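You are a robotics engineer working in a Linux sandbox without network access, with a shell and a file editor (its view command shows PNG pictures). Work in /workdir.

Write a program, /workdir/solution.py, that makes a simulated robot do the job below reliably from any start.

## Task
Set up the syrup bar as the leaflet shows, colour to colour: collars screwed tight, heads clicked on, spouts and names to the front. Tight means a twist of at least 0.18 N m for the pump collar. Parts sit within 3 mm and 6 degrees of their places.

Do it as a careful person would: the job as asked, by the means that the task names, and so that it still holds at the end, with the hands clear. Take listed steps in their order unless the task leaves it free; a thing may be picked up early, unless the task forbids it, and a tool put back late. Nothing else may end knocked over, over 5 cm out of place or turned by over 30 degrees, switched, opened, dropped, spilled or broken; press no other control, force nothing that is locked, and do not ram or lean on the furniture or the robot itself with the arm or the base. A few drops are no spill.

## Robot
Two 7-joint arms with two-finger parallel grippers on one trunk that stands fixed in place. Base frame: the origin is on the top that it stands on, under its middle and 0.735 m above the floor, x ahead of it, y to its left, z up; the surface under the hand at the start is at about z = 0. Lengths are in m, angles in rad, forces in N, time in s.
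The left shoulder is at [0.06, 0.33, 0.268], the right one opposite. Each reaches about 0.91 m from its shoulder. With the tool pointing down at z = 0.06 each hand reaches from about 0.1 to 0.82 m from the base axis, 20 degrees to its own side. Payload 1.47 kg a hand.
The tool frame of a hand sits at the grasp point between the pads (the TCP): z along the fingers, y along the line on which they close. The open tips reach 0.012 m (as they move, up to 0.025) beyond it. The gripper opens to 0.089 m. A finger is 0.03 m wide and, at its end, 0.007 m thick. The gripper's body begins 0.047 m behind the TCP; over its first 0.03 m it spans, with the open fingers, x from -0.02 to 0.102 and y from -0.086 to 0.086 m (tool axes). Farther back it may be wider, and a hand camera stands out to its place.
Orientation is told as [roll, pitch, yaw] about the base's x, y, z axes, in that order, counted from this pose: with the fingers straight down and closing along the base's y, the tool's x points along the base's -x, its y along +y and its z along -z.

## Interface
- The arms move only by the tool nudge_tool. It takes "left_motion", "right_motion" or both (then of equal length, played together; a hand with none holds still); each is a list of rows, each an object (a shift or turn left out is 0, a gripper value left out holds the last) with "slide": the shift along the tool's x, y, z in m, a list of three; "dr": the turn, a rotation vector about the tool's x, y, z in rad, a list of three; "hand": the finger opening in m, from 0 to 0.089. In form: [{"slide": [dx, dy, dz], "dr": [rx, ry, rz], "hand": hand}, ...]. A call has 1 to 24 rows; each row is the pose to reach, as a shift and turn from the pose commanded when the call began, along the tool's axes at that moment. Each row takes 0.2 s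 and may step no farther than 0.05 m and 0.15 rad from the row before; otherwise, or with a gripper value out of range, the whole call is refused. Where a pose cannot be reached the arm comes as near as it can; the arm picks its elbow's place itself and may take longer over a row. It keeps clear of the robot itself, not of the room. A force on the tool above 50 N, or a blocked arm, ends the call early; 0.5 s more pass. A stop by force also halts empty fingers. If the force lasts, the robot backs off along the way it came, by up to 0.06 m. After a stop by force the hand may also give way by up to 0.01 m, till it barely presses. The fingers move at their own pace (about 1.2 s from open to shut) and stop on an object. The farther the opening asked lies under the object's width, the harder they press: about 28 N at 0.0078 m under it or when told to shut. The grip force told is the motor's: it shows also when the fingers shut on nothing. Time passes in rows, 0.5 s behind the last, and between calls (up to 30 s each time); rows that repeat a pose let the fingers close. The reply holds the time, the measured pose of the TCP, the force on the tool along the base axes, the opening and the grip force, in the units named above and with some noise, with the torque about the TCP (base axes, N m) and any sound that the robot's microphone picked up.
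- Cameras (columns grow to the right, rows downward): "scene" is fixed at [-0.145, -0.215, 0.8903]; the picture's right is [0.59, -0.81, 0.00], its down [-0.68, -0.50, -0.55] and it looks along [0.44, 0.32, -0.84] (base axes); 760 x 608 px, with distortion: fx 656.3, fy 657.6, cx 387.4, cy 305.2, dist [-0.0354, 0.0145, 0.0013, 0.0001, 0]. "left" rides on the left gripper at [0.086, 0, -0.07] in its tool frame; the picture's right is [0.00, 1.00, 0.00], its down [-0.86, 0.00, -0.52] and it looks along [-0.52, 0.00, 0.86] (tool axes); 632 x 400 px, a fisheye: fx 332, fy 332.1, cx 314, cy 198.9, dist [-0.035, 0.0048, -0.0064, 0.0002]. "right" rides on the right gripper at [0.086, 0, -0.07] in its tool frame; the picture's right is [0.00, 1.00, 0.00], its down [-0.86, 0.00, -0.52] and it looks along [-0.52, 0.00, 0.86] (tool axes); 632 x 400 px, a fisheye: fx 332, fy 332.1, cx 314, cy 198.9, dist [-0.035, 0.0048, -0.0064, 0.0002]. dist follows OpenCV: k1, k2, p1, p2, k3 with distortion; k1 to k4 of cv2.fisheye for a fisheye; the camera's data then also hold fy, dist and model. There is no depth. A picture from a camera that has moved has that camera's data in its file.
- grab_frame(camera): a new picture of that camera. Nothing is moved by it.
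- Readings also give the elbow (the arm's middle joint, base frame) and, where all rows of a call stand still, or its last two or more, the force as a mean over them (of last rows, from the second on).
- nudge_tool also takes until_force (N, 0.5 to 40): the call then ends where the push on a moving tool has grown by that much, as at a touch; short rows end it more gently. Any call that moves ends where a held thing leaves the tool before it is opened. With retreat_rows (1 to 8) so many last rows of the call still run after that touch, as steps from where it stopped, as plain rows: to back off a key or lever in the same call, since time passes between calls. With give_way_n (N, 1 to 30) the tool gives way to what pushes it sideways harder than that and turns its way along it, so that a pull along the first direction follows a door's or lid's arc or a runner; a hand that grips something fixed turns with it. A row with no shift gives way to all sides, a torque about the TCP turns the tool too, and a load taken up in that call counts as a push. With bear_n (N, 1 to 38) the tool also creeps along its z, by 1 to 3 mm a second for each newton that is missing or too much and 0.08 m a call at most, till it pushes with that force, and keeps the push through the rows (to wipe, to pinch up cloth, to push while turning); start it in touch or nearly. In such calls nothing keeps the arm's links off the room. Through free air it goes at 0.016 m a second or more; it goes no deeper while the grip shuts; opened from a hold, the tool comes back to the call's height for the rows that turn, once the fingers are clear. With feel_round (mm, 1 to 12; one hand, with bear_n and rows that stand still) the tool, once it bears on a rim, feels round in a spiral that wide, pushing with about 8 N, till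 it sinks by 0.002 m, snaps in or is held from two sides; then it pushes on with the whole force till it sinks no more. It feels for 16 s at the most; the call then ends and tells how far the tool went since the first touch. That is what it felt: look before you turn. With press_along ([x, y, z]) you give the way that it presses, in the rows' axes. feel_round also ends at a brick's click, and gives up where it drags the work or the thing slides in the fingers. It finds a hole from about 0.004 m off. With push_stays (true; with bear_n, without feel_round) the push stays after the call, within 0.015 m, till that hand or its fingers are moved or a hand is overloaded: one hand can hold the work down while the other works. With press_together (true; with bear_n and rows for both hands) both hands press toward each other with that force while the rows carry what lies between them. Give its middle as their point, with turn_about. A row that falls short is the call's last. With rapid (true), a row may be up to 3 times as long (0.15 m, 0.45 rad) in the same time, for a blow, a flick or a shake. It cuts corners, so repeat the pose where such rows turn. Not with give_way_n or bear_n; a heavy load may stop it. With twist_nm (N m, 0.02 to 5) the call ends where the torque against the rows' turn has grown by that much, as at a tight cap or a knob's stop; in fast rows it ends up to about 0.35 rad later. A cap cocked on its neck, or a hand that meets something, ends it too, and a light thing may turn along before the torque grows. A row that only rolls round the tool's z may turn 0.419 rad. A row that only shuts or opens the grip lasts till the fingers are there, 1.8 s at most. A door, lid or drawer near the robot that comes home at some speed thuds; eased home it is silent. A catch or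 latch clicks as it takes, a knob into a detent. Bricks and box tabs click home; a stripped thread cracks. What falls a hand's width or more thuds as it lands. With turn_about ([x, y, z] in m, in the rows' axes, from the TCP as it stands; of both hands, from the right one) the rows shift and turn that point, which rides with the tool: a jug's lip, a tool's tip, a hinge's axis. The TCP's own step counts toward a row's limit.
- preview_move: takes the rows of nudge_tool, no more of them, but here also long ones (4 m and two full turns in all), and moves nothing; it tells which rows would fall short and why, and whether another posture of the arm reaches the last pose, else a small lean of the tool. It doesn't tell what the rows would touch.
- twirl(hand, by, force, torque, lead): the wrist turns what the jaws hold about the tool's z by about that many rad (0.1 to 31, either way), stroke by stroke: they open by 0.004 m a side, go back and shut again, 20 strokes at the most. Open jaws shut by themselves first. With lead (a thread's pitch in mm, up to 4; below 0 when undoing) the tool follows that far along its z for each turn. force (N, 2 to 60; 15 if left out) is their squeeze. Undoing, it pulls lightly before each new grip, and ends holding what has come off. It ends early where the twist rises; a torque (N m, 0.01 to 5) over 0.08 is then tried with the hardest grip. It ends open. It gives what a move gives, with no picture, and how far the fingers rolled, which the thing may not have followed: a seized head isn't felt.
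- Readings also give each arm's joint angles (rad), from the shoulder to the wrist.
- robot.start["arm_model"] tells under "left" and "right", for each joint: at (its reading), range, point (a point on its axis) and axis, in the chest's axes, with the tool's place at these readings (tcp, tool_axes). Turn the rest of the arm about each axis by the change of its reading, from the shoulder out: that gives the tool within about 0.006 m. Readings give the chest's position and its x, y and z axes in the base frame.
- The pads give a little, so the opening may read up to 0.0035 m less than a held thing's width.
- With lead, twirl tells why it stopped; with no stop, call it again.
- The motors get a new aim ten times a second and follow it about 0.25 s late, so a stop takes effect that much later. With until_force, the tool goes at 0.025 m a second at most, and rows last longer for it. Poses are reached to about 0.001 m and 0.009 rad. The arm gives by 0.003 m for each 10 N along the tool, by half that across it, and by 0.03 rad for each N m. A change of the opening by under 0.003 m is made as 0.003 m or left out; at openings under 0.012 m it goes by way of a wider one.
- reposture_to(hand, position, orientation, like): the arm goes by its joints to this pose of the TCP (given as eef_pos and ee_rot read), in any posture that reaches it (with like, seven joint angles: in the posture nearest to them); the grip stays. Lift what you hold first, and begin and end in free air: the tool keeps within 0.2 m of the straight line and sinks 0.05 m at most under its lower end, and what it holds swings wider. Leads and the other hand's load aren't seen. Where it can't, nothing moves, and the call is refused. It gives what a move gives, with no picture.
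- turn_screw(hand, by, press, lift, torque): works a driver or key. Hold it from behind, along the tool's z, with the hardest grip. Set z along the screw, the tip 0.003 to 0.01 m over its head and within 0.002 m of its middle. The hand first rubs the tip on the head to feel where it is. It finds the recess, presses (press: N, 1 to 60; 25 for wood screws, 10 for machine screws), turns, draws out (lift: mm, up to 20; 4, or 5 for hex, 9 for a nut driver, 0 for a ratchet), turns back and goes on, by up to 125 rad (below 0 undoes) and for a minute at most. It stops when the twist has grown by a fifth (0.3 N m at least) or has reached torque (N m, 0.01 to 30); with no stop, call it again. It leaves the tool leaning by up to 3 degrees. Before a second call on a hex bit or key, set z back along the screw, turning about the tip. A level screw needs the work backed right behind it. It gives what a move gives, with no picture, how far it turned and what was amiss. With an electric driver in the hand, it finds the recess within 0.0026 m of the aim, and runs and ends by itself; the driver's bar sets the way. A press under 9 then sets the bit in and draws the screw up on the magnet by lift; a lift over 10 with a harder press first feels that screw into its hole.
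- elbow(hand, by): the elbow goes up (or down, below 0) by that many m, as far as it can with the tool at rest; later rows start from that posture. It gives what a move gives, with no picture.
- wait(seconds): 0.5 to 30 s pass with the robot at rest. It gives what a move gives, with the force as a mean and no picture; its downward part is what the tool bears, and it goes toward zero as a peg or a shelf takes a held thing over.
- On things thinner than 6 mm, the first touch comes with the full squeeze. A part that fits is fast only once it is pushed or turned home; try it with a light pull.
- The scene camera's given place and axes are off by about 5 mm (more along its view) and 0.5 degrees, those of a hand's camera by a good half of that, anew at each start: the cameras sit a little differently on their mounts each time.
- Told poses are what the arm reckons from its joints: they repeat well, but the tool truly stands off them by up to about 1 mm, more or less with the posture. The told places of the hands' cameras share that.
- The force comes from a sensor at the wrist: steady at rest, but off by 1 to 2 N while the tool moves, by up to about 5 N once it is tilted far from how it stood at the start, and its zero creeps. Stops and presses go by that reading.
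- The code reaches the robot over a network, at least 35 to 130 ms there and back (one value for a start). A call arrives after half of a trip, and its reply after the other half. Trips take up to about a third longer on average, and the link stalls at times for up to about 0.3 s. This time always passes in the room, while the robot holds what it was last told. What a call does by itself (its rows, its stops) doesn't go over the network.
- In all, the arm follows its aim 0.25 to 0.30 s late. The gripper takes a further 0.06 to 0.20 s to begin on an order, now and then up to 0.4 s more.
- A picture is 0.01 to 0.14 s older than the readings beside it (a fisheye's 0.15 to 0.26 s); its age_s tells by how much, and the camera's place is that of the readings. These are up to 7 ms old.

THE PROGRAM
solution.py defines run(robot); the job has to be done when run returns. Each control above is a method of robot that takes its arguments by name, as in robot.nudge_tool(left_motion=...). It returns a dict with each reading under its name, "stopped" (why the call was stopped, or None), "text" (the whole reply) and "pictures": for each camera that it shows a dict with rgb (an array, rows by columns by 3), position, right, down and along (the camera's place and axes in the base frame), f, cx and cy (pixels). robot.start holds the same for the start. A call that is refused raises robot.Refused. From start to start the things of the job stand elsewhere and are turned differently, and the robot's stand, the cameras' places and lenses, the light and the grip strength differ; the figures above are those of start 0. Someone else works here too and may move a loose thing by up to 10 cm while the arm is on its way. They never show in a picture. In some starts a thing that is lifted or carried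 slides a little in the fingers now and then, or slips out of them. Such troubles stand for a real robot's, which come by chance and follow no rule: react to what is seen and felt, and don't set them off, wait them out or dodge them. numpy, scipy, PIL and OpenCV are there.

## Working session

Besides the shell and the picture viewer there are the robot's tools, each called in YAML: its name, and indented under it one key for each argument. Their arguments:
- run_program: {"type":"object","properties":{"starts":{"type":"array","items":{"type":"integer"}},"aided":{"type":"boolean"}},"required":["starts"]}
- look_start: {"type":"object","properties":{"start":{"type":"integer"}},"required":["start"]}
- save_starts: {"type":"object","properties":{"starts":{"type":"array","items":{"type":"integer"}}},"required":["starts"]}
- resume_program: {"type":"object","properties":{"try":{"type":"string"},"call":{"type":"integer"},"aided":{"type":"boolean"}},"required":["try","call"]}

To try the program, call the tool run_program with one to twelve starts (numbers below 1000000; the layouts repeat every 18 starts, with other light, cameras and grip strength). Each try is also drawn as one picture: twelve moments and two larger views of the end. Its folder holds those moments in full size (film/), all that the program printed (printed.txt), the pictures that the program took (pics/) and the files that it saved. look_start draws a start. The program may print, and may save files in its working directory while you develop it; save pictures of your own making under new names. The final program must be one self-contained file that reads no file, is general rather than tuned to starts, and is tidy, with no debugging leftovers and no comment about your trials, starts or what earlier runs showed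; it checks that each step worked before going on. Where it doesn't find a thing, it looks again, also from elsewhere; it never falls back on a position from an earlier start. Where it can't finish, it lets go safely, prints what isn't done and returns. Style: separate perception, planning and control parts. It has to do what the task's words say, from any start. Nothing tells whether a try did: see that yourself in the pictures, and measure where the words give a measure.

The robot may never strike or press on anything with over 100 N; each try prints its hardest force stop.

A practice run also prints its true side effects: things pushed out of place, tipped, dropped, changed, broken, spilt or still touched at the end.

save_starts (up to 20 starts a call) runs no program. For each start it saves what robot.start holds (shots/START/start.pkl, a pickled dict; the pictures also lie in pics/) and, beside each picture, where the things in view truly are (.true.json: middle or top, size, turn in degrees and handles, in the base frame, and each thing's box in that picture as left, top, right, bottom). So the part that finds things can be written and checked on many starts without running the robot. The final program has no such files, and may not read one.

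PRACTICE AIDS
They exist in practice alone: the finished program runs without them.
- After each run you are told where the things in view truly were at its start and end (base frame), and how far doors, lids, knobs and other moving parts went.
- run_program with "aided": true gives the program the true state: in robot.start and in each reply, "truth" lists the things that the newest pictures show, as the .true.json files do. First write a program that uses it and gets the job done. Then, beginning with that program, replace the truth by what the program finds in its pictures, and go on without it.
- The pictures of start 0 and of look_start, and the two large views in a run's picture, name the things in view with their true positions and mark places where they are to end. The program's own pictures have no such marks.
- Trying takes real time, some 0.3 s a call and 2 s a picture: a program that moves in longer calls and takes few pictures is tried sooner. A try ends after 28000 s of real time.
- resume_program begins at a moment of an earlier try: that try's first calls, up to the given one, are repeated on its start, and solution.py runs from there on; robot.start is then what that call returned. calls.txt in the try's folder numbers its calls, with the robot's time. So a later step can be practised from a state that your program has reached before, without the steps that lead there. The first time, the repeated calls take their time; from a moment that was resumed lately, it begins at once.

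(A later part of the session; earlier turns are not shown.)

```bash
cd /workdir; cat src/e_scene.py src/b_shapes.py
```

```text
# ======================================================================================
# Perception: what is known about the room
# ======================================================================================

def turns(count, period, origin=(0, 0, 0)):
    return [flat_pose(0, 0, k * period / count) @ pose_of(origin) for k in range(count)]


def facing_robot(pose):
    return pose @ flat_pose(0, 0, np.pi * (pose[:3, 1] @ pose[:3, 3] < 0))


# How things stand before they are picked up, in the order in which they are looked for.
RESTS = {'caddy': turns(72, 2 * np.pi, (0, -POCKET_Y, 0)), 'bottle': turns(6, np.pi / 2),
         'card': turns(18, np.pi, HOLDER_FLOOR * UP), 'head': turns(24, 2 * np.pi),
         'pump': turns(1, 0, RACK_TOP * UP), 'collar': turns(1, 0)}
ON_ITS_FOOT = (0.006, 0.006, 0, 0, 0, 0.15)
NEARLY_KNOWN = (0.003, 0.003, 0, 0, 0, 0.08)
IN_ITS_ROW = (0.003, 0.003, 0, 0, 0, 0)
ON_ITS_SEAT = (0.002, 0.002, 0.003, 0, 0, 0.15)
HELD_FAST = (0.0006, 0.0005, 0.0005, 0, 0, 0)
SLIPPED = (0.003, 0.0005, 0.003, 0.005, 0.1, 0)
TWISTING = {'head': 0.05, 'card': 0.01}     # how far these may turn between the pads unnoticed
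RECOGNISED, STILL_THERE = 0.4, 0.28      # the shares of an outline that have to show


class Scene:
    """The things in the room. Those that are not found, or are in a hand, have no pose."""

    def __init__(self):
        self.leaflet, self.caddy, self.rack, self.holder = map(Thing, ('leaflet', 'caddy', 'rack', 'holder'))
        self.walls = {facing: Thing('wall') for facing in (0, np.pi / 2, -np.pi / 2)}
        self.parts = {kind: {colour: Thing(kind, colour) for colour in COLOURS} for kind in SEAT_HEIGHTS}
        self.loose = [self.caddy] + [part for kind in list(RESTS)[1:] for part in self.parts[kind].values()]
        self.fixtures = [self.leaflet, self.rack, self.holder, *self.walls.values()]
        self.things = self.loose + self.fixtures
        self.stands = {'pump': self.rack, 'card': self.holder}
        self.last_seen = {}

    def others(self, thing):
        return [each for each in self.things if each is not thing]

    def supports(self, part):
        return [self.parts[kind][part.colour] for kind in BENEATH[part.kind]] or [self.caddy]

    def seat(self, part):
        """Where a part belongs: squared to the caddy, and in line with the parts beneath it."""
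        seat, beneath = seat_of(part.kind, part.colour, self.caddy.pose), self.supports(part)[0]
        if beneath is not self.caddy:
            seat[:2, 3] = beneath.pose[:2, 3]
        return seat

    def is_seated(self, thing):
        return (thing.kind in SEAT_HEIGHTS and thing.pose is not None and self.caddy.pose is not None
                and apart(thing.pose, seat_of(thing.kind, thing.colour, self.caddy.pose)) < 0.012)

    def lose(self, *things):
        """Forgets where things are; with the caddy, also where the parts in it are."""
        if self.caddy in things:
            things += tuple(filter(self.is_seated, self.loose))
        for thing in things:
            if thing.pose is not None:
                self.last_seen[thing], thing.pose = thing.pose, None

    def missing(self):
        return [thing for thing in self.loose if thing.pose is None]

    def find_room(self, views):
        if self.leaflet.pose is None:
            anchors = itertools.product(np.arange(0.38, 0.63, 0.08), np.arange(-0.2, 0.3, 0.08),
                                        np.radians(np.arange(-114, -65, 4)))
            self.leaflet.pose = best_match(self.leaflet, views, [], [flat_pose(*anchor) for anchor in anchors], 0.048)[1]
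        if self.leaflet.pose is not None:
            adjust([self.leaflet], [view for view in views if view.fisheye], [], (0.02, 0.02, 0, 0, 0, 0.1), reaches=(8, 4))
        for facing, wall in self.walls.items():
            wall.pose = find_wall(views, [self.leaflet], facing)

    def free_cells(self):
        """The cells of the table on which a thing that is not yet found may stand."""
        cells = np.insert(TABLE_GRID[1::3, 1::3], 2, 0.015, axis=2)
        solid = [thing for thing in self.things if thing not in self.stands.values()]
        free = ((obstacles_of(solid).distance(cells) > 0.004)
                & (obstacles_of(self.walls.values()).distance(cells) > 0.02)
                & (gaps_between(cells, 0, FEET) > 0) & (cells[..., 0] > 0))
        return free.repeat(3, 0).repeat(3, 1)

    def find(self, thing, views, least=RECOGNISED):
        """Looks for a thing all over the table, where it was last seen and where it belongs."""
        thing.pose, best = None, (0.0, None)
        spots = list(guesses(thing, views, self.things, RESTS[thing.kind], self.free_cells()))
        if thing in self.last_seen:
            spots.append([self.last_seen[thing]])
            if self.caddy.pose is not None:
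                spots.append([seat_of(thing.kind, thing.colour, self.caddy.pose)])
        for poses in spots:
            thing.pose = best_match(thing, views, self.things, poses, 0.016)[1]
            if thing.pose is not None:
                adjust([thing], views, self.things, ON_ITS_FOOT, reaches=(5, 3, 2))
                share, seen = support(thing, views, self.things)
                thing.score = share, seen  #D
                if share > least and seen > 0.5 and share * seen / (seen + 1) > best[0]:
                    best = share * seen / (seen + 1), thing.pose
        thing.pose = best[1]
        if thing.pose is not None and thing.kind in self.stands:
            self.place_stand(thing.kind)

    def place_stand(self, kind):
        """The rack and the holder stand under their rows of three. Cards face the robot, square to their row."""
        stand = self.stands[kind]
        row = [part for part in self.parts[kind].values()
               if part.pose is not None and abs(part.pose[2, 3] - RESTS[kind][0][2, 3]) < 0.001]
        spots = np.array([part.pose[:2, 3] for part in row])
        if len(row) == 3 and abs(cdist(spots, spots).max() - 2 * PITCH[kind]) < 0.015:
            along = np.linalg.svd(spots - spots.mean(0))[2][0]
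            stand.pose = facing_robot(flat_pose(*spots.mean(0), np.arctan2(along[1], along[0])))
        for card in row if kind == 'card' else ():
            in_row = stand.pose is not None and abs((inverse(stand.pose) @ card.pose)[1, 3]) < 0.008
            card.pose = pose_of(card.pose[:3, 3], stand.pose[:3, :3]) if in_row else facing_robot(card.pose)

    def survey(self, views, mounts):
        """Finds what is missing, then fits all things and the cameras' mounts together; twice over."""
        for least in (0.7 * RECOGNISED, RECOGNISED):
            for thing in self.loose:
                if thing.pose is None or support(thing, views, self.things)[0] < 0.5:
                    self.find(thing, views, least)
            adjust([thing for thing in self.loose if thing.pose is not None], views, self.things, ON_ITS_FOOT, mounts)
            for kind in self.stands:
                self.place_stand(kind)

    def refit(self, body, views, slack=None):
        """Fits things that stand together to close views; tells whether the newest view still shows them."""
        before = [thing.pose for thing in body]
        slack = slack or (IN_ITS_ROW if body[0].kind == 'card' else NEARLY_KNOWN)
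        adjust(body, views, self.things, slack, reaches=(9, 6, 4, 3, 2, 2), pivot=pose_of(body[0].pose[:3, 3]))
        shares, seen = np.array([support(thing, views[-1:], self.things) for thing in body]).T
        DBG.fit(body, views, shares, seen)  #D
        if seen.max() > 0.25 and shares @ seen > STILL_THERE * seen.sum():
            return True
        for thing, pose in zip(body, before):
            thing.pose = pose
        return seen.max() <= 0.25

    def gone(self, things, view):
        """Those of the things that the view should show well and doesn't."""
        lost = []
        for thing in things:
            before = thing.pose
            adjust([thing], [view], self.things, NEARLY_KNOWN, reaches=(6, 3))
            share, seen = support(thing, [view], self.things)
            thing.pose = before
            if seen > 0.6 and share < 0.5 * STILL_THERE:
                lost.append(thing)
        return lost

    def fit_held(self, part, tool, views, slack, twisting):
        pads = pose_of(carry(tool, GRIPS[part.kind].pad), level_axes(tool))
        slack = slack[:5] + (twisting * TWISTING.get(part.kind, 0),)
        adjust([part], views, self.things, slack, reaches=(4, 3, 2, 2), pivot=pads)

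    def track_held(self, load, in_hand, tool, view):
        """A held part's refined pose in the tool's frame, and the share of its outline that the hand's view confirms."""
        part = Thing(load.kind, load.colour, tool @ in_hand, held=True)
        self.fit_held(part, tool, [view], HELD_FAST, 1)
        outline = Outline(part, part.pose, view, scenery_for(part, view, self.things))
        ends = np.abs(outline.normals[:, 0]) < 0.85       # the edges along the fingers stay when it slips
        agreement = 0.0
        if ends.any():
            miss, clear = outline.edges(3)
            agreement = np.mean(((np.abs(miss) < 1.8) & (clear > 0.3))[ends])
        DBG.fit([part], [view], [agreement], [0], 'held')  #D
        view.robot_solids = view.robot_solids + part.placed()
        return inverse(tool) @ part.pose, agreement

    def locate_held(self, load, in_hand, tool, views):
        """The pose in the tool's frame of a part that may have slid, swung and twisted between the pads, or None."""
        part = Thing(load.kind, load.colour, held=True)
        pads = pose_of(carry(tool, GRIPS[part.kind].pad), level_axes(tool))
        slips = [pads @ pose_of(turn=(0, swing, twist)) @ inverse(pads) @ tool @ in_hand
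                 for swing in np.linspace(-0.6, 0.6, 21)
                 for twist in (np.linspace(-0.3, 0.3, 5) if part.kind in TWISTING else [0])]
        part.pose = best_match(part, views, self.things, slips, 0.02, pads[:3, [0, 2]].T)[1]
        if part.pose is None:
            return None
        for _ in range(2):
            self.fit_held(part, tool, views, SLIPPED, 5)
        DBG.fit([part], views, *[support(part, [view], self.things)[:1] for view in (views[0], views[-1])], 'shown')  #D
        return inverse(tool) @ part.pose if support(part, views, self.things)[0] > STILL_THERE else None


# ======================================================================================
# The things of the job. Each frame has z up and the thing's front towards -y.
# ======================================================================================

COLOURS = ('yellow', 'red', 'green')
PLACES = (-0.08, 0.0, 0.08)          # along the caddy, left to right as seen from its front
POCKET, POCKET_Y, POCKET_FLOOR = 0.052, 0.0175, 0.014
SLOT_Y, SLOT_FLOOR = -0.0385, 0.024
CADDY_TOP, HEAD_TOP = 0.04, 0.0238
SEAT_HEIGHTS = {'bottle': POCKET_FLOOR, 'pump': 0.136, 'collar': 0.123, 'head': 0.167, 'card': SLOT_FLOOR}
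BENEATH = {'bottle': (), 'pump': ('bottle',), 'collar': ('pump', 'bottle'), 'head': ('pump', 'collar', 'bottle'),
           'card': ()}
PITCH = {'pump': 0.062, 'card': 0.08}     # in the rack and in the holder
RACK_TOP = 0.12
HOLDER_FLOOR, HOLDER_TOP = 0.005, 0.015
LEAFLET_SIZE, LEAFLET_LEAN = (0.42, 0.302), 0.525


def shape_of(kind, paint):
    """The solids of a kind of thing. Parts have their origin where they bear on their seat."""
    if kind == 'bottle':
        return [block(paint, 0.0494, 0.0494, 0, 0.1, corner=0.0055, bevel=(0.002, 0.0095)),
                disc(paint, 0.028, 0.099, 0.122)]
    if kind == 'pump':
        return [disc(paint, 0.0258, 0, 0.003), disc(paint, 0.0145, 0.003, 0.0185, bevel=(0, 0.002)),
                disc('white', 0.008, 0.018, 0.0436), disc(paint, 0.0164, -0.029, 0, bevel=(0.001, 0)),
                disc('white', 0.0055, -0.108, -0.029)]
    if kind == 'held pump':     # the stem is in the fingers' shadow, and the tube's end tells how it hangs
        flange, neck, stem, body, tube = shape_of('pump', paint)
        end = disc('white', 0.0055, -0.1081, -0.105)
        stem.paint, end.least_points = 'any', 30
        return [flange, neck, stem, body, tube, end]
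    if kind == 'collar':
        return [disc('black', 0.037, 0, 0.018, bevel=(0.001, 0.001))]
    if kind == 'head':
        return [disc(paint, 0.021, 0, 0.021), disc(paint, 0.026, 0.02, HEAD_TOP, bevel=(0.001, 0.002)),
                rod(paint, 0.0066, (0, -0.009, 0.018), (0, -0.04, 0.017)),
                rod(paint, 0.0064, (0, -0.0388, 0.0175), (0, -0.0417, 0.01))]
    if kind == 'card':
        return [block(paint, 0.0518, 0.003, 0, 0.046)]
    if kind == 'caddy':
        def wall(left, right, front, back, corner=0.0):
            return block('walnut', right - left, back - front, POCKET_FLOOR, CADDY_TOP,
                         ((left + right) / 2, (front + back) / 2), corner=corner, bevel=(0, 0.001))
        front, back = POCKET_Y - POCKET / 2, POCKET_Y + POCKET / 2
        return [*[block('white', POCKET + 0.004, POCKET + 0.004, 0.013, POCKET_FLOOR, (x, POCKET_Y)) for x in PLACES],
                block(None, 0.256, 0.114, 0, 0.008, corner=0.011),
                block('walnut', 0.256, 0.114, 0.008, POCKET_FLOOR - 0.0002, corner=0.011),
                wall(-0.118, 0.118, -0.057, front), wall(-0.118, 0.118, back, 0.057),
                wall(-0.128, -0.08 - POCKET / 2, -0.057, 0.057, 0.011),
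                wall(0.08 + POCKET / 2, 0.128, -0.057, 0.057, 0.011),
                wall(POCKET / 2 - 0.08, -POCKET / 2, -0.02, 0.05), wall(POCKET / 2, 0.08 - POCKET / 2, -0.02, 0.05),
                *[block('shade', 0.055, 0.006, CADDY_TOP, CADDY_TOP + 0.0002, (x, SLOT_Y)) for x in PLACES]]
    if kind == 'fingertips':
        return [block('shade', width, thick, back, tip, (0, sign * y)) for sign in (-1, 1)
                for width, thick, y, back, tip in ((0.0276, 0.002, 0.0453, -0.012, 0.0096), (0.029, 0.006, 0.0493, -0.004, 0.0107))]
    if kind == 'rack':
        return [block(None, 0.176, 0.044, 0.112, RACK_TOP - 0.0002), block(None, 0.176, 0.068, 0, 0.004),
                *[block(None, 0.008, 0.044, 0, 0.112, (x, 0)) for x in (-0.084, 0.084)]]
    if kind == 'holder':
        return [block(None, 0.232, 0.038, 0, HOLDER_TOP)]
    if kind == 'leaflet':
        width, height = LEAFLET_SIZE
        sheet = pose_of(turn=(-LEAFLET_LEAN, 0, 0)) @ pose_of((0, 0.002, height / 2))
        return [Solid('white', (width, 0.004, height), sheet), block(None, width, 0.2, 0, 0.02, (0, 0.12))]
    return [block(None, 4.0, 1.0, 0, 2.0, (0, 0.5))]


class Thing:
    """Something in the room and where it is believed to be."""

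    def __init__(self, kind, colour=None, pose=None, held=False):
        self.kind, self.colour, self.pose = kind, colour, pose
        self.solids = shape_of('held pump' if held and kind == 'pump' else kind, colour)

    def __str__(self):
        return f'{self.colour} {self.kind}' if self.colour else self.kind

    def placed(self):
        return [] if self.pose is None else [(solid, self.pose) for solid in self.solids]


def names(things):
    return ', '.join(map(str, things))


def obstacles_of(things):
    return Obstacles([placed for thing in things for placed in thing.placed()])


def seat_of(kind, colour, caddy):
    """Where a part of this kind and colour belongs, for a pose of the caddy."""
    return caddy @ pose_of((PLACES[COLOURS.index(colour)], SLOT_Y if kind == 'card' else POCKET_Y, SEAT_HEIGHTS[kind]))
```

```bash
cd /workdir; cat dbg.py exp1.py build.py; for r in runs/019*; do echo $r $(ls $r | wc -l) $(wc -l < $r/log.txt) $(du -sh $r | cut -f1); done; ls runs/019_start131
```

```text
import pickle, time, traceback
class DBG:
    job=None; lines=[]; n=0; t=0; truth=[]; events=[]; t0=time.time(); stopped=None; STOP=99
    @classmethod
    def say(c,*a):
        c.lines.append(f'{c.t:5.0f} p{c.n-1:<3d} '+' '.join(map(str,a))); open('log.txt','a').write(c.lines[-1]+'\n')
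    @classmethod
    def reply(c,r):
        c.t=r.get('time',c.t)
        if r.get('truth'): c.truth=r['truth']; c.watch()
        odd={k:v for k,v in r.items() if k=='heard' or 'leant' in k or 'reach' in k or 'short' in k}
        if odd or (r.get('stopped') and 'as was asked' not in r['stopped']): c.say('   reply',str(r.get('stopped'))[:150],odd)
    @classmethod
    def picture(c,p,cam,arms):
        q=dict(p); q['rgb']=cv2.imencode('.png',np.ascontiguousarray(p['rgb']))[1]
        j=c.job; st=[(t.kind,t.colour,t.pose) for t in j.scene.things] if j else []
        pickle.dump(dict(n=c.n,cam=cam,pic=q,q={h:a.joints for h,a in arms.items()},gaps={h:a.gap for h,a in arms.items()},tools={h:a.pose for h,a in arms.items()},
            mounts={h:a.mount.copy() for h,a in arms.items()},things=st,truth=c.truth,load={h:(a.hold.part.kind,a.hold.part.colour,a.hold.in_hand) for h,a in arms.items() if a.hold}),open(f'views{c.n//40:02d}.pkl','ab')); c.n+=1
    @classmethod
    def true_of(c,t,pose):
        out=[]
        for o in c.truth:
            if o['name'].split()[-1]==t.kind and (t.kind in('collar','caddy') or o['name'].startswith(t.colour)):
                mid={'bottle':(0,0,.061),'pump':(0,0,-.032),'collar':(0,0,.009),'head':(0,-.016,.012),'card':(0,0,.023),'caddy':(0,0,.02)}[t.kind]
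                out.append(((carry(pose,mid)-o['centre'])*1000,o))
        if not out: return ''
        e,o=min(out,key=lambda e:length(e[0])); s=f" err {e.round(1)} true {o['yaw']} {o['tilt']}"
        for a in c.job.hands.arms.values():
            if a.hold and str(a.hold.part)==str(t): s+=f" inh {(carry(inverse(a.pose),o['centre'])*1000).round(1)}"
        return s
    @classmethod
    def fit(c,body,views,shares,seen,tag='fit'):
        c.say('  ',tag,'; '.join(f'{t} {a:.2f}/{b:.2f}' for t,a,b in zip(body,shares,seen)),(body[0].pose[:3,3]*1000).round(1),f'{np.degrees(yaw_of(body[0].pose)):.1f} {np.degrees(tilt_of(body[0].pose)):.1f}',c.true_of(body[0],body[0].pose))
    @classmethod
    def note(c,what,t,arm,show=True):
        c.say(what if show else '   '+what,t,arm.side[0],(arm.pose[:3,3]*1000).round(1),'F',arm.force,'gap',arm.gap,'q',arm.joints.round(1))
    @classmethod
    def survey(c,j):
        c.say('survey',[str(t) for t in j.scene.missing()],[(a.mount[:3,3]*1000).round(1) for a in j.arms.values()])
    @classmethod
    def trouble(c,j):
        c.say('TROUBLE',traceback.format_exc().strip().split('\n')[-1]); c.STOP-=1
        if c.STOP<=0: j.troubles=99
    @classmethod
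    def found(c,t):
        if t.pose is not None: c.say('found',t,np.round(t.score,2),(t.pose[:3,3]*1000).round(1),f'{np.degrees(tilt_of(t.pose)):.0f}',c.true_of(t,t.pose))
    @classmethod
    def picked(c,arm): pass
    last={}; RESUME=None
    @classmethod
    def watch(c):
        held=[str(a.hold.part).split()[-1] for a in c.job.hands.arms.values() if a.hold] if c.job else []
        for o in c.truth:
            seen=c.last.setdefault(o['name'],[]); k=min(seen,key=lambda p:length(np.subtract(p['centre'],o['centre'])),default=None)
            d=9 if k is None else length(np.subtract(k['centre'],o['centre']))
            if o['name']=='pump collar' and len(seen)<3 and d>.01: seen.append(o); continue
            if k is None: seen.append(o); continue
            if d>.004 or abs(o['tilt']-k['tilt'])>4:
                if o['centre'][2]<.07 and o['name'].split()[-1] not in held or o['tilt']>20: c.say('MOVED',o['name'],k['centre'],'->',o['centre'],o['yaw'],o['tilt'])
                if o['name']=='pump collar': seen.append(o)
                else: seen[:]=[o]
    @classmethod
    def snap(c,j):
        T=j.scene.things
        pickle.dump(dict(poses=[t.pose for t in T],done=[t in j.done for t in T],mounts={h:a.mount for h,a in j.hands.arms.items()}),open(f'snap{c.t:.1f}.pkl','wb'))
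    @classmethod
    def resume(c,j):
        if not c.RESUME: return False
        d=pickle.load(open(c.RESUME,'rb'))
        for t,p,k in zip(j.scene.things,d['poses'],d['done']):
            t.pose=p
            if k: j.done.add(t); j.clicked.add(t)
        for h,a in j.hands.arms.items(): a.mount[:]=d['mounts'][h]
        j.hands.survey=lambda:None
        if any(d['done']): globals()['plan_caddy_slide']=lambda *a:None
        return True
    @classmethod
    def end(c): print('done',len(c.job.done),'pictures',c.n,'cpu %.0f'%time.process_time())
np.set_printoptions(suppress=True,linewidth=200)
DBG.STOP=16
def _picked(arm):
    mode=int(abs(arm.robot.start['left_eef_pos'][0])*1e4+.5)%3
    if not DBG.job.done: DBG.say('MODE',mode)
    if mode==0 and arm.hold.part.colour!='red': arm.hold.in_doubt=True
    if mode==1 and arm.hold.part.kind=='head':
        DBG.heads=getattr(DBG,'heads',0)+1
        if DBG.heads<3:
            g=GRIPS['head']; GRIPS['head']=g._replace(fits=(.17,)); put=Hands.put
            def put2(s,a):
                try: put(s,a)
                finally: GRIPS['head']=g; Hands.put=put
            Hands.put=put2
        if DBG.heads==2:
            G=globals(); tol=SPOUT_TOLERANCE; G['SPOUT_TOLERANCE']=1; click=Hands.click
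            def click2(s,h): G['SPOUT_TOLERANCE']=tol; Hands.click=click; return click(s,h)
            Hands.click=click2
DBG.picked=_picked
import glob,sys
src=''.join(open(f).read() for f in sorted(glob.glob('/workdir/src/*.py')))
if not sys.argv[1:]: src=''.join(l for l in src.splitlines(True) if not l.rstrip().endswith('#D'))
for f in sys.argv[1:]: src+='\n\n'+(open(f).read() if f.endswith('.py') else f+'\n')
open('/workdir/solution.py','w').write(src); compile(src,'solution.py','exec'); print(src.count('\n'),'lines')
runs/019_start126 31 276 107M
runs/019_start127 28 214 72M
runs/019_start128 30 272 108M
runs/019_start130 30 248 86M
runs/019_start131 19 101 120M
runs/019_start133 28 273 108M
runs/019_start135 29 265 92M
runs/019_start136 30 260 111M
runs/019_start137 31 237 91M
runs/019_start138 12 76 32M
runs/019_start140 28 234 105M
runs/019_start142 29 234 91M
calls.txt
film
film.png
log.txt
pics
printed.txt
snap128.1.pkl
snap216.3.pkl
snap280.2.pkl
snap359.2.pkl
snap410.5.pkl
snap474.9.pkl
snap65.3.pkl
solution.py
views00.pkl
views01.pkl
views02.pkl
views03.pkl
views04.pkl
```

```bash
cd /workdir; cat src/d_vision.py
```

```text
# ======================================================================================
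# Perception: pictures, outlines of models in them, fits and searches
# ======================================================================================

def ramp(values, low, high):
    return np.clip((values - low) / (high - low), 0, 1)


# How much a pixel looks like a paint, from its logarithmic red/green, green/blue and brightness
# relative to the wood of the table.
PAINTS = {
    'red': lambda rg, gb, light: ramp(rg - 0.25 * np.maximum(gb, 0), 0.12, 0.28),
    'green': lambda rg, gb, light: ramp(np.minimum(0.75 * gb, 0) - rg, 0.14, 0.32),
    'yellow': lambda rg, gb, light: np.interp(gb - 1.5 * np.maximum(np.abs(rg) - 0.17, 0), (-0.2, 0.1, 0.3), (-0.6, 0, 1)),
    'black': lambda rg, gb, light: np.maximum(
        ramp(-gb, 0.14, 0.28) * ramp(-light, -0.2, 0.15) * ramp(-rg, -0.05, 0.08),
        ramp(-light, 0.65, 1.15) * ramp(-np.abs(rg + 0.08), -0.3, -0.2)),
    'white': lambda rg, gb, light: ramp(-gb, 0.1, 0.22) * ramp(light, -0.6, -0.3) * ramp(-np.abs(rg + 0.2), -0.3, -0.2),
    'wood': lambda rg, gb, light: ramp(-np.hypot(1.5 * rg, gb), -0.25, -0.12),
    'walnut': lambda rg, gb, light: 2.5 * np.clip(0.5 * rg - light, -0.5, 1.2),
    'shade': lambda rg, gb, light: -2.5 * light,
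    'any': lambda rg, gb, light: 0 * light,
}
CELL = 0.004
TABLE_GRID = np.stack(np.meshgrid(np.arange(240) * CELL - 0.1, np.arange(384) * CELL - 0.56, indexing='ij'), -1)
MOUNT_SLACK = (0.004, 0.004, 0.004, 0.01, 0.01, 0.01)
EDGES_PER_VIEW = 25      # more edge points of one thing in one view than this tell nothing new
SHOWN_ABOVE = {'card': HOLDER_TOP + 0.001, 'pump': RACK_TOP - 0.001}      # where they stand upright


class View:
    """A picture, its camera, and the parts of the robot that may hide things in it."""

    def __init__(self, picture, mount, robot_solids, fingertips=None):
        self.told = pose_of(picture['position'],
                            Rotation.from_matrix(np.column_stack(
                                [picture['right'], picture['down'], picture['along']])).as_matrix())
        self.mount, self.robot_solids, self.fingertips = mount, robot_solids, fingertips
        self.fisheye = picture.get('model') == 'fisheye'
        self.focal = np.array([picture['f'], picture.get('fy', picture['f'])])
        self.centre = np.array([picture['cx'], picture['cy']])
        self.dist = np.array(picture.get('dist', np.zeros(5)), float)
        self.rgb = cv2.GaussianBlur(np.asarray(picture['rgb'], np.float32), (0, 0), 0.7)
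        self.size = np.array(self.rgb.shape[1::-1])
        logs = np.log(self.rgb + 8)
        tones = np.dstack([logs[..., 0] - logs[..., 1], logs[..., 1] - logs[..., 2], logs[..., 1]])
        self.tones = tones - self.wood_tone(tones[::3, ::3].reshape(-1, 3))
        self.maps = {}

    @staticmethod
    def wood_tone(tones):
        wood = np.array([0.26, 0.37, 4.75], np.float32)
        for width in (0.16, 0.12, 0.1):
            near = tones[(length(tones[:, :2] - wood[:2]) < width) & (tones[:, 2] > 4.0)]
            if len(near) > 300:
                wood = np.median(near, axis=0)
        return wood

    @property
    def pose(self):
        return self.told @ self.mount

    def paint(self, name):
        if name not in self.maps:
            self.maps[name] = PAINTS[name](*np.moveaxis(self.tones, 2, 0)).astype(np.float32)
        return self.maps[name]

    def project(self, points):
        """Pixels of points; those behind or far beside the camera land well outside the picture."""
        pose, k = self.pose, self.dist
        local = (points - pose[:3, 3]) @ pose[:3, :3]
        radius = length(local[..., :2])[..., None] + 1e-12
        angle = np.arctan2(radius, local[..., 2:])
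        if self.fisheye:
            t = angle ** 2
            flat = local[..., :2] / radius * angle * (1 + t * (k[0] + t * (k[1] + t * (k[2] + t * k[3]))))
        else:
            flat = local[..., :2] / radius * np.tan(np.minimum(angle, 1.0))
            t = (flat ** 2).sum(-1, keepdims=True)
            flat = (flat * (1 + t * (k[0] + t * (k[1] + t * k[4])) + 2 * (flat @ k[[3, 2]])[..., None])
                    + t * k[[3, 2]])
        return self.centre + self.focal * np.where(angle < 1.05, flat, 3.0)

    def on_level(self, pixels, height):
        """Where the lines of sight of pixels meet a level plane."""
        undistort = cv2.fisheye.undistortPoints if self.fisheye else cv2.undistortPoints
        flat = undistort(((pixels - self.centre) / self.focal).reshape(-1, 1, 2), np.eye(3), self.dist)[:, 0]
        rays = np.column_stack([flat, np.ones(len(flat))]) @ self.pose[:3, :3].T
        return self.pose[:3, 3] + rays * (height - self.pose[2, 3]) / np.minimum(rays[:, 2:], -1e-3)

    def shows(self, pixels):
        return np.all((pixels > 3) & (pixels < self.size - 4), axis=-1)

    def sample(self, image, pixels):
        """Values of an image at a two-dimensional array of pixels."""
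        return cv2.remap(image, pixels.astype(np.float32), None, cv2.INTER_LINEAR, borderMode=cv2.BORDER_REPLICATE)


class Outline:
    """The points of a thing's silhouette that should show as edges in a view."""

    def __init__(self, thing, pose, view, scenery, spacing=3.0):
        eye, above = view.pose[:3, 3], SHOWN_ABOVE.get(thing.kind, -1) if tilt_of(pose) < 0.5 else -1
        traces = {k: self.trace(carry(pose, solid.corners), eye, spacing / view.focal[0], solid.least_points)
                  for k, solid in enumerate(thing.solids) if solid.paint}
        points, outward = (np.vstack(part) for part in zip(*traces.values()))
        source = np.concatenate([[k] * len(trace[0]) for k, trace in traces.items()])
        paints = np.array([str(solid.paint) for solid in thing.solids])[source]
        outward *= length(points - eye)[:, None] / view.focal[0]
        own = Obstacles([(solid, pose) for solid in thing.solids])
        free = self.unhidden(own, eye, points + 1.5 * outward, paints, source) & (points[:, 2] > above)
        self.whole = max(free.sum(), 1)
        free &= view.shows(view.project(points))
        for step in (0.0, 3.0, -3.0):
            free[free] = self.unhidden(scenery, eye, (points + step * outward)[free], paints[free])
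        self.view, self.points, self.paints = view, points[free], paints[free]
        self.close = ramp(-length(self.points - eye), -0.25, -0.19)      # from near by, an edge of any colour tells
        self.pixels = view.project(self.points)
        self.slopes = np.stack([view.project(self.points + 1e-4 * axis) - self.pixels
                                for axis in np.eye(3)], -1) / 1e-4
        tangents = np.einsum('nij,nj->ni', self.slopes, np.cross(self.points - eye, outward[free]))
        self.normals = unit(tangents[:, ::-1] * [1, -1])

    @staticmethod
    def trace(corners, eye, spacing, least):
        """Points round a convex body as seen from the eye, and the way out from it at each."""
        ahead = unit(corners.mean(0) - eye)
        across = unit(np.cross(ahead, [0.1, 0.9, 0.4]))
        local = (corners - eye) @ np.column_stack([across, np.cross(ahead, across), ahead])
        flat = local[:, :2] / np.maximum(local[:, 2:], 0.01)
        ring = corners[cv2.convexHull(flat.astype(np.float32), returnPoints=False)[:, 0]]
        ring = np.vstack([ring, ring[:1]])
        rays = unit(ring - eye)
        run = np.concatenate([[0], np.cumsum(length(np.diff(rays, axis=0)))])
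        count = int(np.clip(run[-1] / spacing, least, 150))
        marks = (np.arange(count) + 0.5) * run[-1] / count
        side = np.searchsorted(run, marks) - 1
        points = np.column_stack([np.interp(marks, run, ring[:, i]) for i in range(3)])
        return points, unit(np.cross(rays[side + 1], rays[side]))

    @staticmethod
    def unhidden(obstacles, eye, points, paints, source=None):
        """Nothing stands before the points, and what lies behind them has another paint."""
        if not obstacles.solids:
            return np.ones(len(points), bool)
        entry = obstacles.entries(eye, points)
        if source is not None:
            entry[np.arange(len(points)), source] = np.inf
        first = entry.min(1)
        behind = np.array([str(solid.paint) for solid in obstacles.solids])[entry.argmin(1)]
        alike = (behind == paints) | (behind == 'finger') & (paints == 'black')
        return np.isinf(first) | ((1 - first) * length(points - eye) < 0.004) & ~alike

    def contrast(self, pixels, width=2.0):
        """How much more each point's paint shows inside than outside; pixels is (points, tries, 2)."""
        result = np.zeros(pixels.shape[:2])
        for name in set(self.paints):
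            mine, image = self.paints == name, self.view.paint(name)
            step = width * self.normals[mine, None]
            result[mine] = self.view.sample(image, pixels[mine] - step) - self.view.sample(image, pixels[mine] + step)
        return np.clip(result, -0.5, 1)

    def edges(self, reach):
        """How far out from each point its edge lies in the picture (pixels), and how clearly."""
        steps = np.arange(-reach - 1, reach + 1.25, 0.5)
        line = self.pixels[:, None] + steps[:, None] * self.normals[:, None]
        tangents = self.normals[:, None, ::-1] * [1, -1]
        colours = sum(self.view.sample(self.view.rgb, line + k * tangents) for k in (-1, 0, 1)) / 3
        change = length(colours[:, 2:] - colours[:, :-2])
        peaks = (change[:, 1:-1] >= change[:, :-2]) & (change[:, 1:-1] > change[:, 2:])
        clear = (ramp(change[:, 1:-1] / (length(colours[:, 2:-2]) + 30), 0.01, 0.07)
                 * np.maximum(self.contrast(line[:, 2:-2]), 0.4 * self.close[:, None] * (reach <= 3)) * peaks)
        best = (clear * change[:, 1:-1] ** 0.5 * np.exp(-0.5 * (steps[2:-2] / reach) ** 2)).argmax(1)
        rows = np.arange(len(best))
        before, top, after = (change[rows, best + k] for k in range(3))
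        between = (after - before) / np.maximum(2 * (2 * top - before - after), 1e-6)
        return steps[best + 2] + 0.5 * np.clip(between, -0.5, 0.5), clear[rows, best]

    def effect(self, frame):
        """Pixels that the points move outward for shifts along and turns about the axes of a frame."""
        pull = np.einsum('ni,nij->nj', self.normals, self.slopes)
        return np.hstack([pull @ frame[:3, :3], np.cross(self.points - frame[:3, 3], pull) @ frame[:3, :3]])


def scenery_for(thing, view, things):
    if thing is not None and thing is view.fingertips:
        return Obstacles([])
    return Obstacles(view.robot_solids + [placed for other in things if other is not thing for placed in other.placed()])


def adjust(movable, views, things, slack, mounts=(), reaches=(6, 4, 3, 2, 2), pivot=None):
    """Moves things, and camera mounts, until the outlines lie on the edges in the views.

    slack: how far a thing may be off along and about its own origin's base axes (six numbers).
    With a pivot, the things move as one body, along and about the axes of that pose.
    """
    bodies = [[thing] for thing in movable] if pivot is None else [movable]
    spread = np.array(list(slack) * len(bodies) + list(MOUNT_SLACK) * len(mounts)) + 1e-9
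    moved = np.zeros(len(spread))
    sights = [(k, thing, view) for k, body in enumerate(bodies) for thing in body for view in views]
    sights += [(None, view.fingertips, view) for view in views if mounts and view.fingertips]
    for reach in reaches:
        frames = [pose_of(body[0].pose[:3, 3]) if pivot is None else pivot for body in bodies]
        rows, misses, weights = [], [], []
        for k, thing, view in sights:
            outline = Outline(thing, thing.pose, view, scenery_for(thing, view, things))
            if len(outline.points) < 8:
                continue
            row = np.zeros((len(outline.points), len(spread)))
            if k is not None:
                row[:, 6 * k:6 * k + 6] = outline.effect(frames[k])
            for m, mount in enumerate(mounts, len(bodies)):
                if view.mount is mount:
                    row[:, 6 * m:6 * m + 6] = -outline.effect(view.pose)
            miss, clear = outline.edges(reach)
            rows.append(row * spread)
            misses.append(miss)
            weights.append(clear * min(1.0, EDGES_PER_VIEW / len(miss)))
        if not rows:
            return
        rows, misses, weights = np.vstack(rows), np.concatenate(misses), np.concatenate(weights)
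        step = np.zeros(len(spread))
        for scale in np.geomspace(reach, reach / 4, 5):
            weighted = rows.T * weights / (1 + ((misses - rows @ step) / scale) ** 2) ** 2
            step = np.linalg.solve(weighted @ rows + np.eye(len(step)), weighted @ misses - moved)
        moved += step
        changes = [pose_of(*np.split(part, 2)) for part in (step * spread).reshape(-1, 6)]
        for body, frame, change in zip(bodies, frames, changes):
            for thing in body:
                thing.pose = frame @ change @ inverse(frame) @ thing.pose
        for mount, change in zip(mounts, changes[len(bodies):]):
            mount[:] = mount @ change


def support(thing, views, things):
    """The share of a thing's outline that shows as it should, and how many whole outlines were in view."""
    shown = seen = 0.0
    for view in views:
        outline = Outline(thing, thing.pose, view, scenery_for(thing, view, things))
        if len(outline.points):
            shown += outline.edges(2)[1].sum() / outline.whole
            seen += len(outline.points) / outline.whole
    return shown / max(seen, 1e-6), seen


def top_view(views, things, paint, height):
    """The paint on a level over the table, averaged over the views, and how many views see each cell.

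    Cells that known things hide, or behind which they show that paint, are not seen.
    """
    points = np.dstack([TABLE_GRID, np.full(TABLE_GRID.shape[:2], height)])
    sparse = points[1::3, 1::3]
    total, count = np.zeros((2, *points.shape[:2]), np.float32)
    for view in views:
        pixels, scenery = view.project(points), scenery_for(None, view, things)
        limits = [np.inf if solid.paint == paint else 0.99 for solid in scenery.solids]
        clear = view.shows(pixels[1::3, 1::3])
        clear[clear] = np.all(scenery.entries(view.pose[:3, 3], sparse[clear]) >= limits, axis=1)
        seen = view.shows(pixels) & clear.repeat(3, 0).repeat(3, 1)
        total += seen * np.clip(view.sample(view.paint(paint), pixels), 0, 1)
        count += seen
    return total / np.maximum(count, 1), count


def footprint_filter(solids, rest):
    """A filter for top views: positive under the solids in this rest, negative on a rim round them."""
    shapes = [carry(rest, solid.corners)[:, 1::-1] for solid in solids]
    half = int(np.abs(np.vstack(shapes)).max() / CELL) + 7
    under = np.zeros((2 * half + 1, 2 * half + 1), np.uint8)
    for corners in shapes:
        cv2.fillConvexPoly(under, cv2.convexHull(np.round(corners / CELL + half).astype(np.int32)), 1)
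    rim = cv2.dilate(under, np.ones((11, 11))) - cv2.dilate(under, np.ones((3, 3)))
    return under / under.sum() - rim / rim.sum()


def guesses(thing, views, things, rests, allowed, most=5):
    """Yields poses for each spot at which the top view shows the thing's first paint in about its shape."""
    solids = [solid for solid in thing.solids if solid.paint == thing.solids[0].paint]
    paint, count = top_view(views, things, solids[0].paint, carry(rests[0], solids[0].corners)[:, 2].mean())
    paint *= count / (count + 1)
    scores = np.array([cv2.filter2D(paint, -1, footprint_filter(solids, rest)) for rest in rests]) * allowed
    least = max(0.04, 0.3 * scores.max())
    for _ in range(most):
        _, i, j = np.unravel_index(scores.argmax(), scores.shape)
        here = scores[:, max(i - 2, 0):i + 3, max(j - 2, 0):j + 3].max((1, 2))
        if here.max() < least:
            return
        yield [shifted(rests[k], (*TABLE_GRID[i, j], 0)) for k in np.argsort(-here)[:8] if here[k] > 0.6 * here.max()]
        scores[:, length(TABLE_GRID - TABLE_GRID[i, j]) < 0.045] = 0


def best_match(thing, views, things, poses, span=0.02, axes=np.eye(3)[:2]):
    """The pose, near one of those given, whose outline has the best contrast in the views; and its score."""
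    steps = np.linspace(-span, span, 17)
    shifts = np.stack(np.meshgrid(steps, steps, indexing='ij'), -1).reshape(-1, 2) @ axes
    sceneries = [scenery_for(thing, view, things) for view in views]
    best = 0.0, None
    for pose in poses:
        total, seen = np.zeros((17, 17)), 0.0
        for view, scenery in zip(views, sceneries):
            if not view.shows(view.project(carry(pose, thing.solids[0].corners))).any():
                continue
            scale = view.focal[0] / apart(view.pose, pose)
            outline = Outline(thing, pose, view, scenery, max(3.0, span * scale / 4))
            if len(outline.points):
                pixels = outline.pixels[:, None] + (outline.slopes @ shifts.T).transpose(0, 2, 1)
                score = outline.contrast(pixels, max(2.0, span * scale / 8)).sum(0).reshape(17, 17) / outline.whole
                total += 0.8 * cv2.dilate(score, np.ones((3, 3))) + 0.2 * score
                seen += len(outline.points) / outline.whole
        total *= 1 - 0.1 * length(shifts).reshape(17, 17) / span
        if total.max() / (seen + 0.3) > best[0]:
            best = total.max() / (seen + 0.3), shifted(pose, shifts[total.argmax()])
    return best


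def find_wall(views, things, facing):
    """The pose of the wall that ends the table in about this direction, or None."""
    wood, count = top_view(views, things, 'wood', 0.0)
    known = cv2.erode((count > 0).astype(np.uint8), np.ones((5, 5))) > 0
    slope = np.dstack(np.gradient(cv2.GaussianBlur(wood, (0, 0), 1)))[known]
    best = 0.15 / CELL, None
    for angle in facing + np.radians(np.arange(-15, 15.5, 0.5)):
        normal = np.array([np.cos(angle), np.sin(angle)])
        cells = np.maximum(TABLE_GRID[known] @ normal / CELL, 0).round().astype(int)
        drop = np.convolve(np.bincount(cells, -slope @ normal), np.ones(5), 'same')
        drop[:int(0.5 / CELL)] = 0
        if drop.max() > best[0]:
            best = drop.max(), flat_pose(*(normal * drop.argmax() * CELL), angle - np.pi / 2)
    return best[1]
```

```bash
cd /workdir; ./lg 019_start138 | head -50; echo; cat runs/019_start138/printed.txt | head; grep -n "" runs/019_start138/calls.txt | sed -n 55,85p | cut -c1-260
```

```text
 64 p13 survey [] [array([-0.4, 3.7, -6.1]), array([-3.3, 1.2, 1.4])]
 106 p14 fit yellow bottle 0.79/1.00 [137.7 87.5 0. ] 67.0 0.0 err [-0.3 -0.5 0. ] true -113.0 0
 115 p15 fit yellow bottle 0.64/1.00 [138.3 87.8 0. ] 66.9 0.0 err [ 0.3 -0.2 0. ] true -113.0 0
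 121 p16 fit yellow bottle 0.65/1.00 [138.3 87.9 0. ] 67.1 0.0 err [ 0.3 -0.1 0. ] true -113.0 0
 123 p16 took yellow bottle l [138.2 87.9 95.2] F [0. 0.2 0.2] gap 0.0496
 127 p16 MODE 1
 130 p17 held yellow bottle 0.83/0.00 [324.2 203.9 232.6] -169.3 0.3 err [-0.6 0.1 -0.4] true 11.0 0 inh [ 0.7 0.1 33.8]
 130 p17 fit caddy 0.83/0.85 [322.2 122.8 -0. ] -79.4 0.0 err [ 0.2 -0.2 -0. ] true -79.0 0
 139 p18 held yellow bottle 0.73/0.00 [325.1 205.9 47.5] -169.3 0.2 err [-0. 0.7 -0.5] true 11.0 1 inh [ 0.1 0.3 33.8]
 139 p18 fit caddy 0.68/0.70 [322. 122.7 -0. ] -79.4 0.0 err [ 0. -0.3 -0. ] true -79.0 0
 140 p18 over yellow bottle l [324.5 203.9 139.3] F [ 0.6 0.2 -1.8] gap 0.0496
 146 p18 down 0.3 True yellow bottle l [324.7 204.1 109.6] F [ 0.4 0.4 -1.7] gap 0.0496
 149 p19 fit yellow bottle 0.67/0.81 [324.5 204.2 14.5] -169.9 0.0 err [-0.5 0.2 0.5] true 10.0 0
 149 p19 verify [ 0.3 -0.1 0.5] -0.4 yellow bottle
 149 p19 fit yellow bottle 0.68/0.81 [324.3 203.9 14. ] -169.0 0.0 err [-0.7 -0.1 -0. ] true 10.0 0
 172 p20 fit red bottle 0.70/1.00 [112. 198.6 -0. ] 38.2 0.0 err [ 1. 0.6 -0. ] true -52.0 0
 178 p20 reply None {'right hand out of reach, approached as far as the arm can': 'row 6 (row 6: the arm would meet the other arm; short by 0.01 m and 0.0 rad)'}
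 178 p20 TROUBLE the right hand did not get through: out of reach
 186 p21 fit red bottle 0.65/1.00 [112.9 197.1 -0. ] 37.5 0.0 err [ 1.9 -0.9 -0. ] true -52.0 0
 191 p21 reply None {'right hand out of reach, approached as far as the arm can': 'row 6 (row 6: the arm would meet the other arm; short by 0.012 m and 0.0 rad)'}
 191 p21 TROUBLE the right hand did not get through: out of reach
 200 p22 fit red bottle 0.51/1.00 [113.1 196.8 -0. ] 37.2 0.0 err [ 2.1 -1.2 -0. ] true -52.0 0
 205 p22 reply None {'right hand out of reach, approached as far as the arm can': 'row 6 (row 6: the arm would meet the other arm; short by 0.013 m and 0.0 rad)'}
 205 p22 TROUBLE the right hand did not get through: out of reach
 213 p23 fit red bottle 0.62/1.00 [112.6 197. -0. ] 36.9 0.0 err [ 1.6 -1. -0. ] true -52.0 0
 218 p23 reply None {'right hand out of reach, approached as far as the arm can': 'row 6 (row 6: the arm would meet the other arm; short by 0.013 m and 0.0 rad)'}
 218 p23 TROUBLE the right hand did not get through: out of reach
 227 p24 fit red bottle 0.69/1.00 [112.9 197.2 -0. ] 37.7 0.0 err [ 1.9 -0.8 -0. ] true -52.0 0
 231 p24 reply None {'right hand out of reach, approached as far as the arm can': 'row 6 (row 6: the arm would meet the other arm; short by 0.013 m and 0.0 rad)'}
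 231 p24 TROUBLE the right hand did not get through: out of reach
 239 p25 fit red bottle 0.59/1.00 [111.9 199. -0. ] 37.6 0.0 err [ 0.9 1. -0. ] true -52.0 0
 244 p25 reply None {'right hand out of reach, approached as far as the arm can': 'row 6 (row 6: the arm would meet the other arm; short by 0.014 m and 0.0 rad)'}
 244 p25 TROUBLE the right hand did not get through: out of reach
 254 p26 fit green bottle 0.71/1.00 [227.7 311.5 -0. ] 48.7 0.0 err [ 0.7 -0.5 -0. ] true 49.0 0
 263 p27 fit green bottle 0.57/1.00 [228. 311.7 -0. ] 49.0 0.0 err [ 1. -0.3 -0. ] true 49.0 0
 269 p28 fit green bottle 0.47/1.00 [228.5 311.5 -0. ] 49.4 0.0 err [ 1.5 -0.5 -0. ] true 49.0 0
 271 p28 took green bottle r [225.6 309.5 94.7] F [ 0.3 -0.5 -0.9] gap 0.0496
 278 p29 held green bottle 0.67/0.00 [353.4 47.3 232.1] 10.7 0.1 err [ 1.5 -0.6 0.1] true 11.0 0 inh [-6.7 -0.9 33. ]
 278 p29 fit caddy 0.62/0.66 [322.6 122. -0. ] -79.2 0.0 err [ 0.6 -1. -0. ] true -79.0 0
 288 p30 held green bottle 0.88/0.00 [354.9 47.5 48.3] 10.8 0.1 err [ 0.9 -0.4 0.3] true 11.0 0 inh [-6.2 -0.7 33.5]
 288 p30 fit caddy 0.69/0.59 [322.6 121.8 -0. ] -79.2 0.0 err [ 0.6 -1.2 -0. ] true -79.0 0
 290 p30 over green bottle r [351.6 44.9 138.8] F [ 0. -0.6 -2.4] gap 0.0496
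 295 p30 down -0.0 True green bottle r [352.8 46.4 108.7] F [ 0.1 -0.6 -0.5] gap 0.0496
 298 p31 fit green bottle 0.70/0.82 [355.1 46.3 13.4] 11.6 0.0 err [ 0.1 -0.7 -0.6] true 11.0 0
 298 p31 verify [ 0.2 0.3 -0.6] 0.8 green bottle
 298 p31 fit green bottle 0.70/0.81 [355.6 46.5 14. ] 11.0 0.0 err [ 0.6 -0.5 -0. ] true 11.0 0
 302 p32 fit red bottle 0.70/1.00 [111.6 198.6 -0. ] 37.4 0.0 err [ 0.6 0.6 -0. ] true -52.0 0
 307 p32 reply None {'right hand out of reach, approached as far as the arm can': 'row 6 (row 6: the arm would meet the other arm; short by 0.018 m and 0.0 rad)'}
 307 p32 TROUBLE the right hand did not get through: out of reach
 315 p33 fit red bottle 0.69/1.00 [111.9 198.6 -0. ] 37.9 0.0 err [ 0.9 0.6 -0. ] true -52.0 0

Trouble: the right hand did not get through: out of reach
Trouble: the right hand did not get through: out of reach
Trouble: the right hand did not get through: out of reach
Trouble: the right hand did not get through: out of reach
Trouble: the right hand did not get through: out of reach
Trouble: the right hand did not get through: out of reach
Trouble: the right hand did not get through: out of reach
Trouble: the right hand did not get through: out of reach
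Trouble: the right hand did not get through: out of reach
Trouble: the right hand did not get through: out of reach
55:55 126.6 s nudge_tool
56:56 129.0 s reposture_to
57:57 130.1 s wait
58:58 130.1 s grab_frame
59:59 138.3 s nudge_tool
60:60 139.3 s wait
61:61 139.3 s grab_frame
62:62 140.5 s nudge_tool
63:63 145.5 s nudge_tool
64:64 146.8 s nudge_tool
65:65 148.0 s nudge_tool
66:66 149.0 s wait
67:67 149.1 s grab_frame
68:68 151.5 s nudge_tool
69:69 152.9 s nudge_tool
70:70 155.0 s reposture_to
71:71 156.6 s reposture_to
72:72 158.2 s reposture_to
73:73 159.8 s reposture_to
74:74 161.5 s reposture_to
75:75 162.9 s reposture_to
76:76 164.4 s reposture_to
77:77 166.8 s reposture_to
78:78 168.4 s reposture_to
79:79 170.8 s reposture_to
80:80 171.8 s wait
81:81 171.9 s grab_frame
82:82 177.6 s nudge_tool
83:83 178.6 s wait
84:84 179.7 s wait
85:85 180.8 s nudge_tool
```

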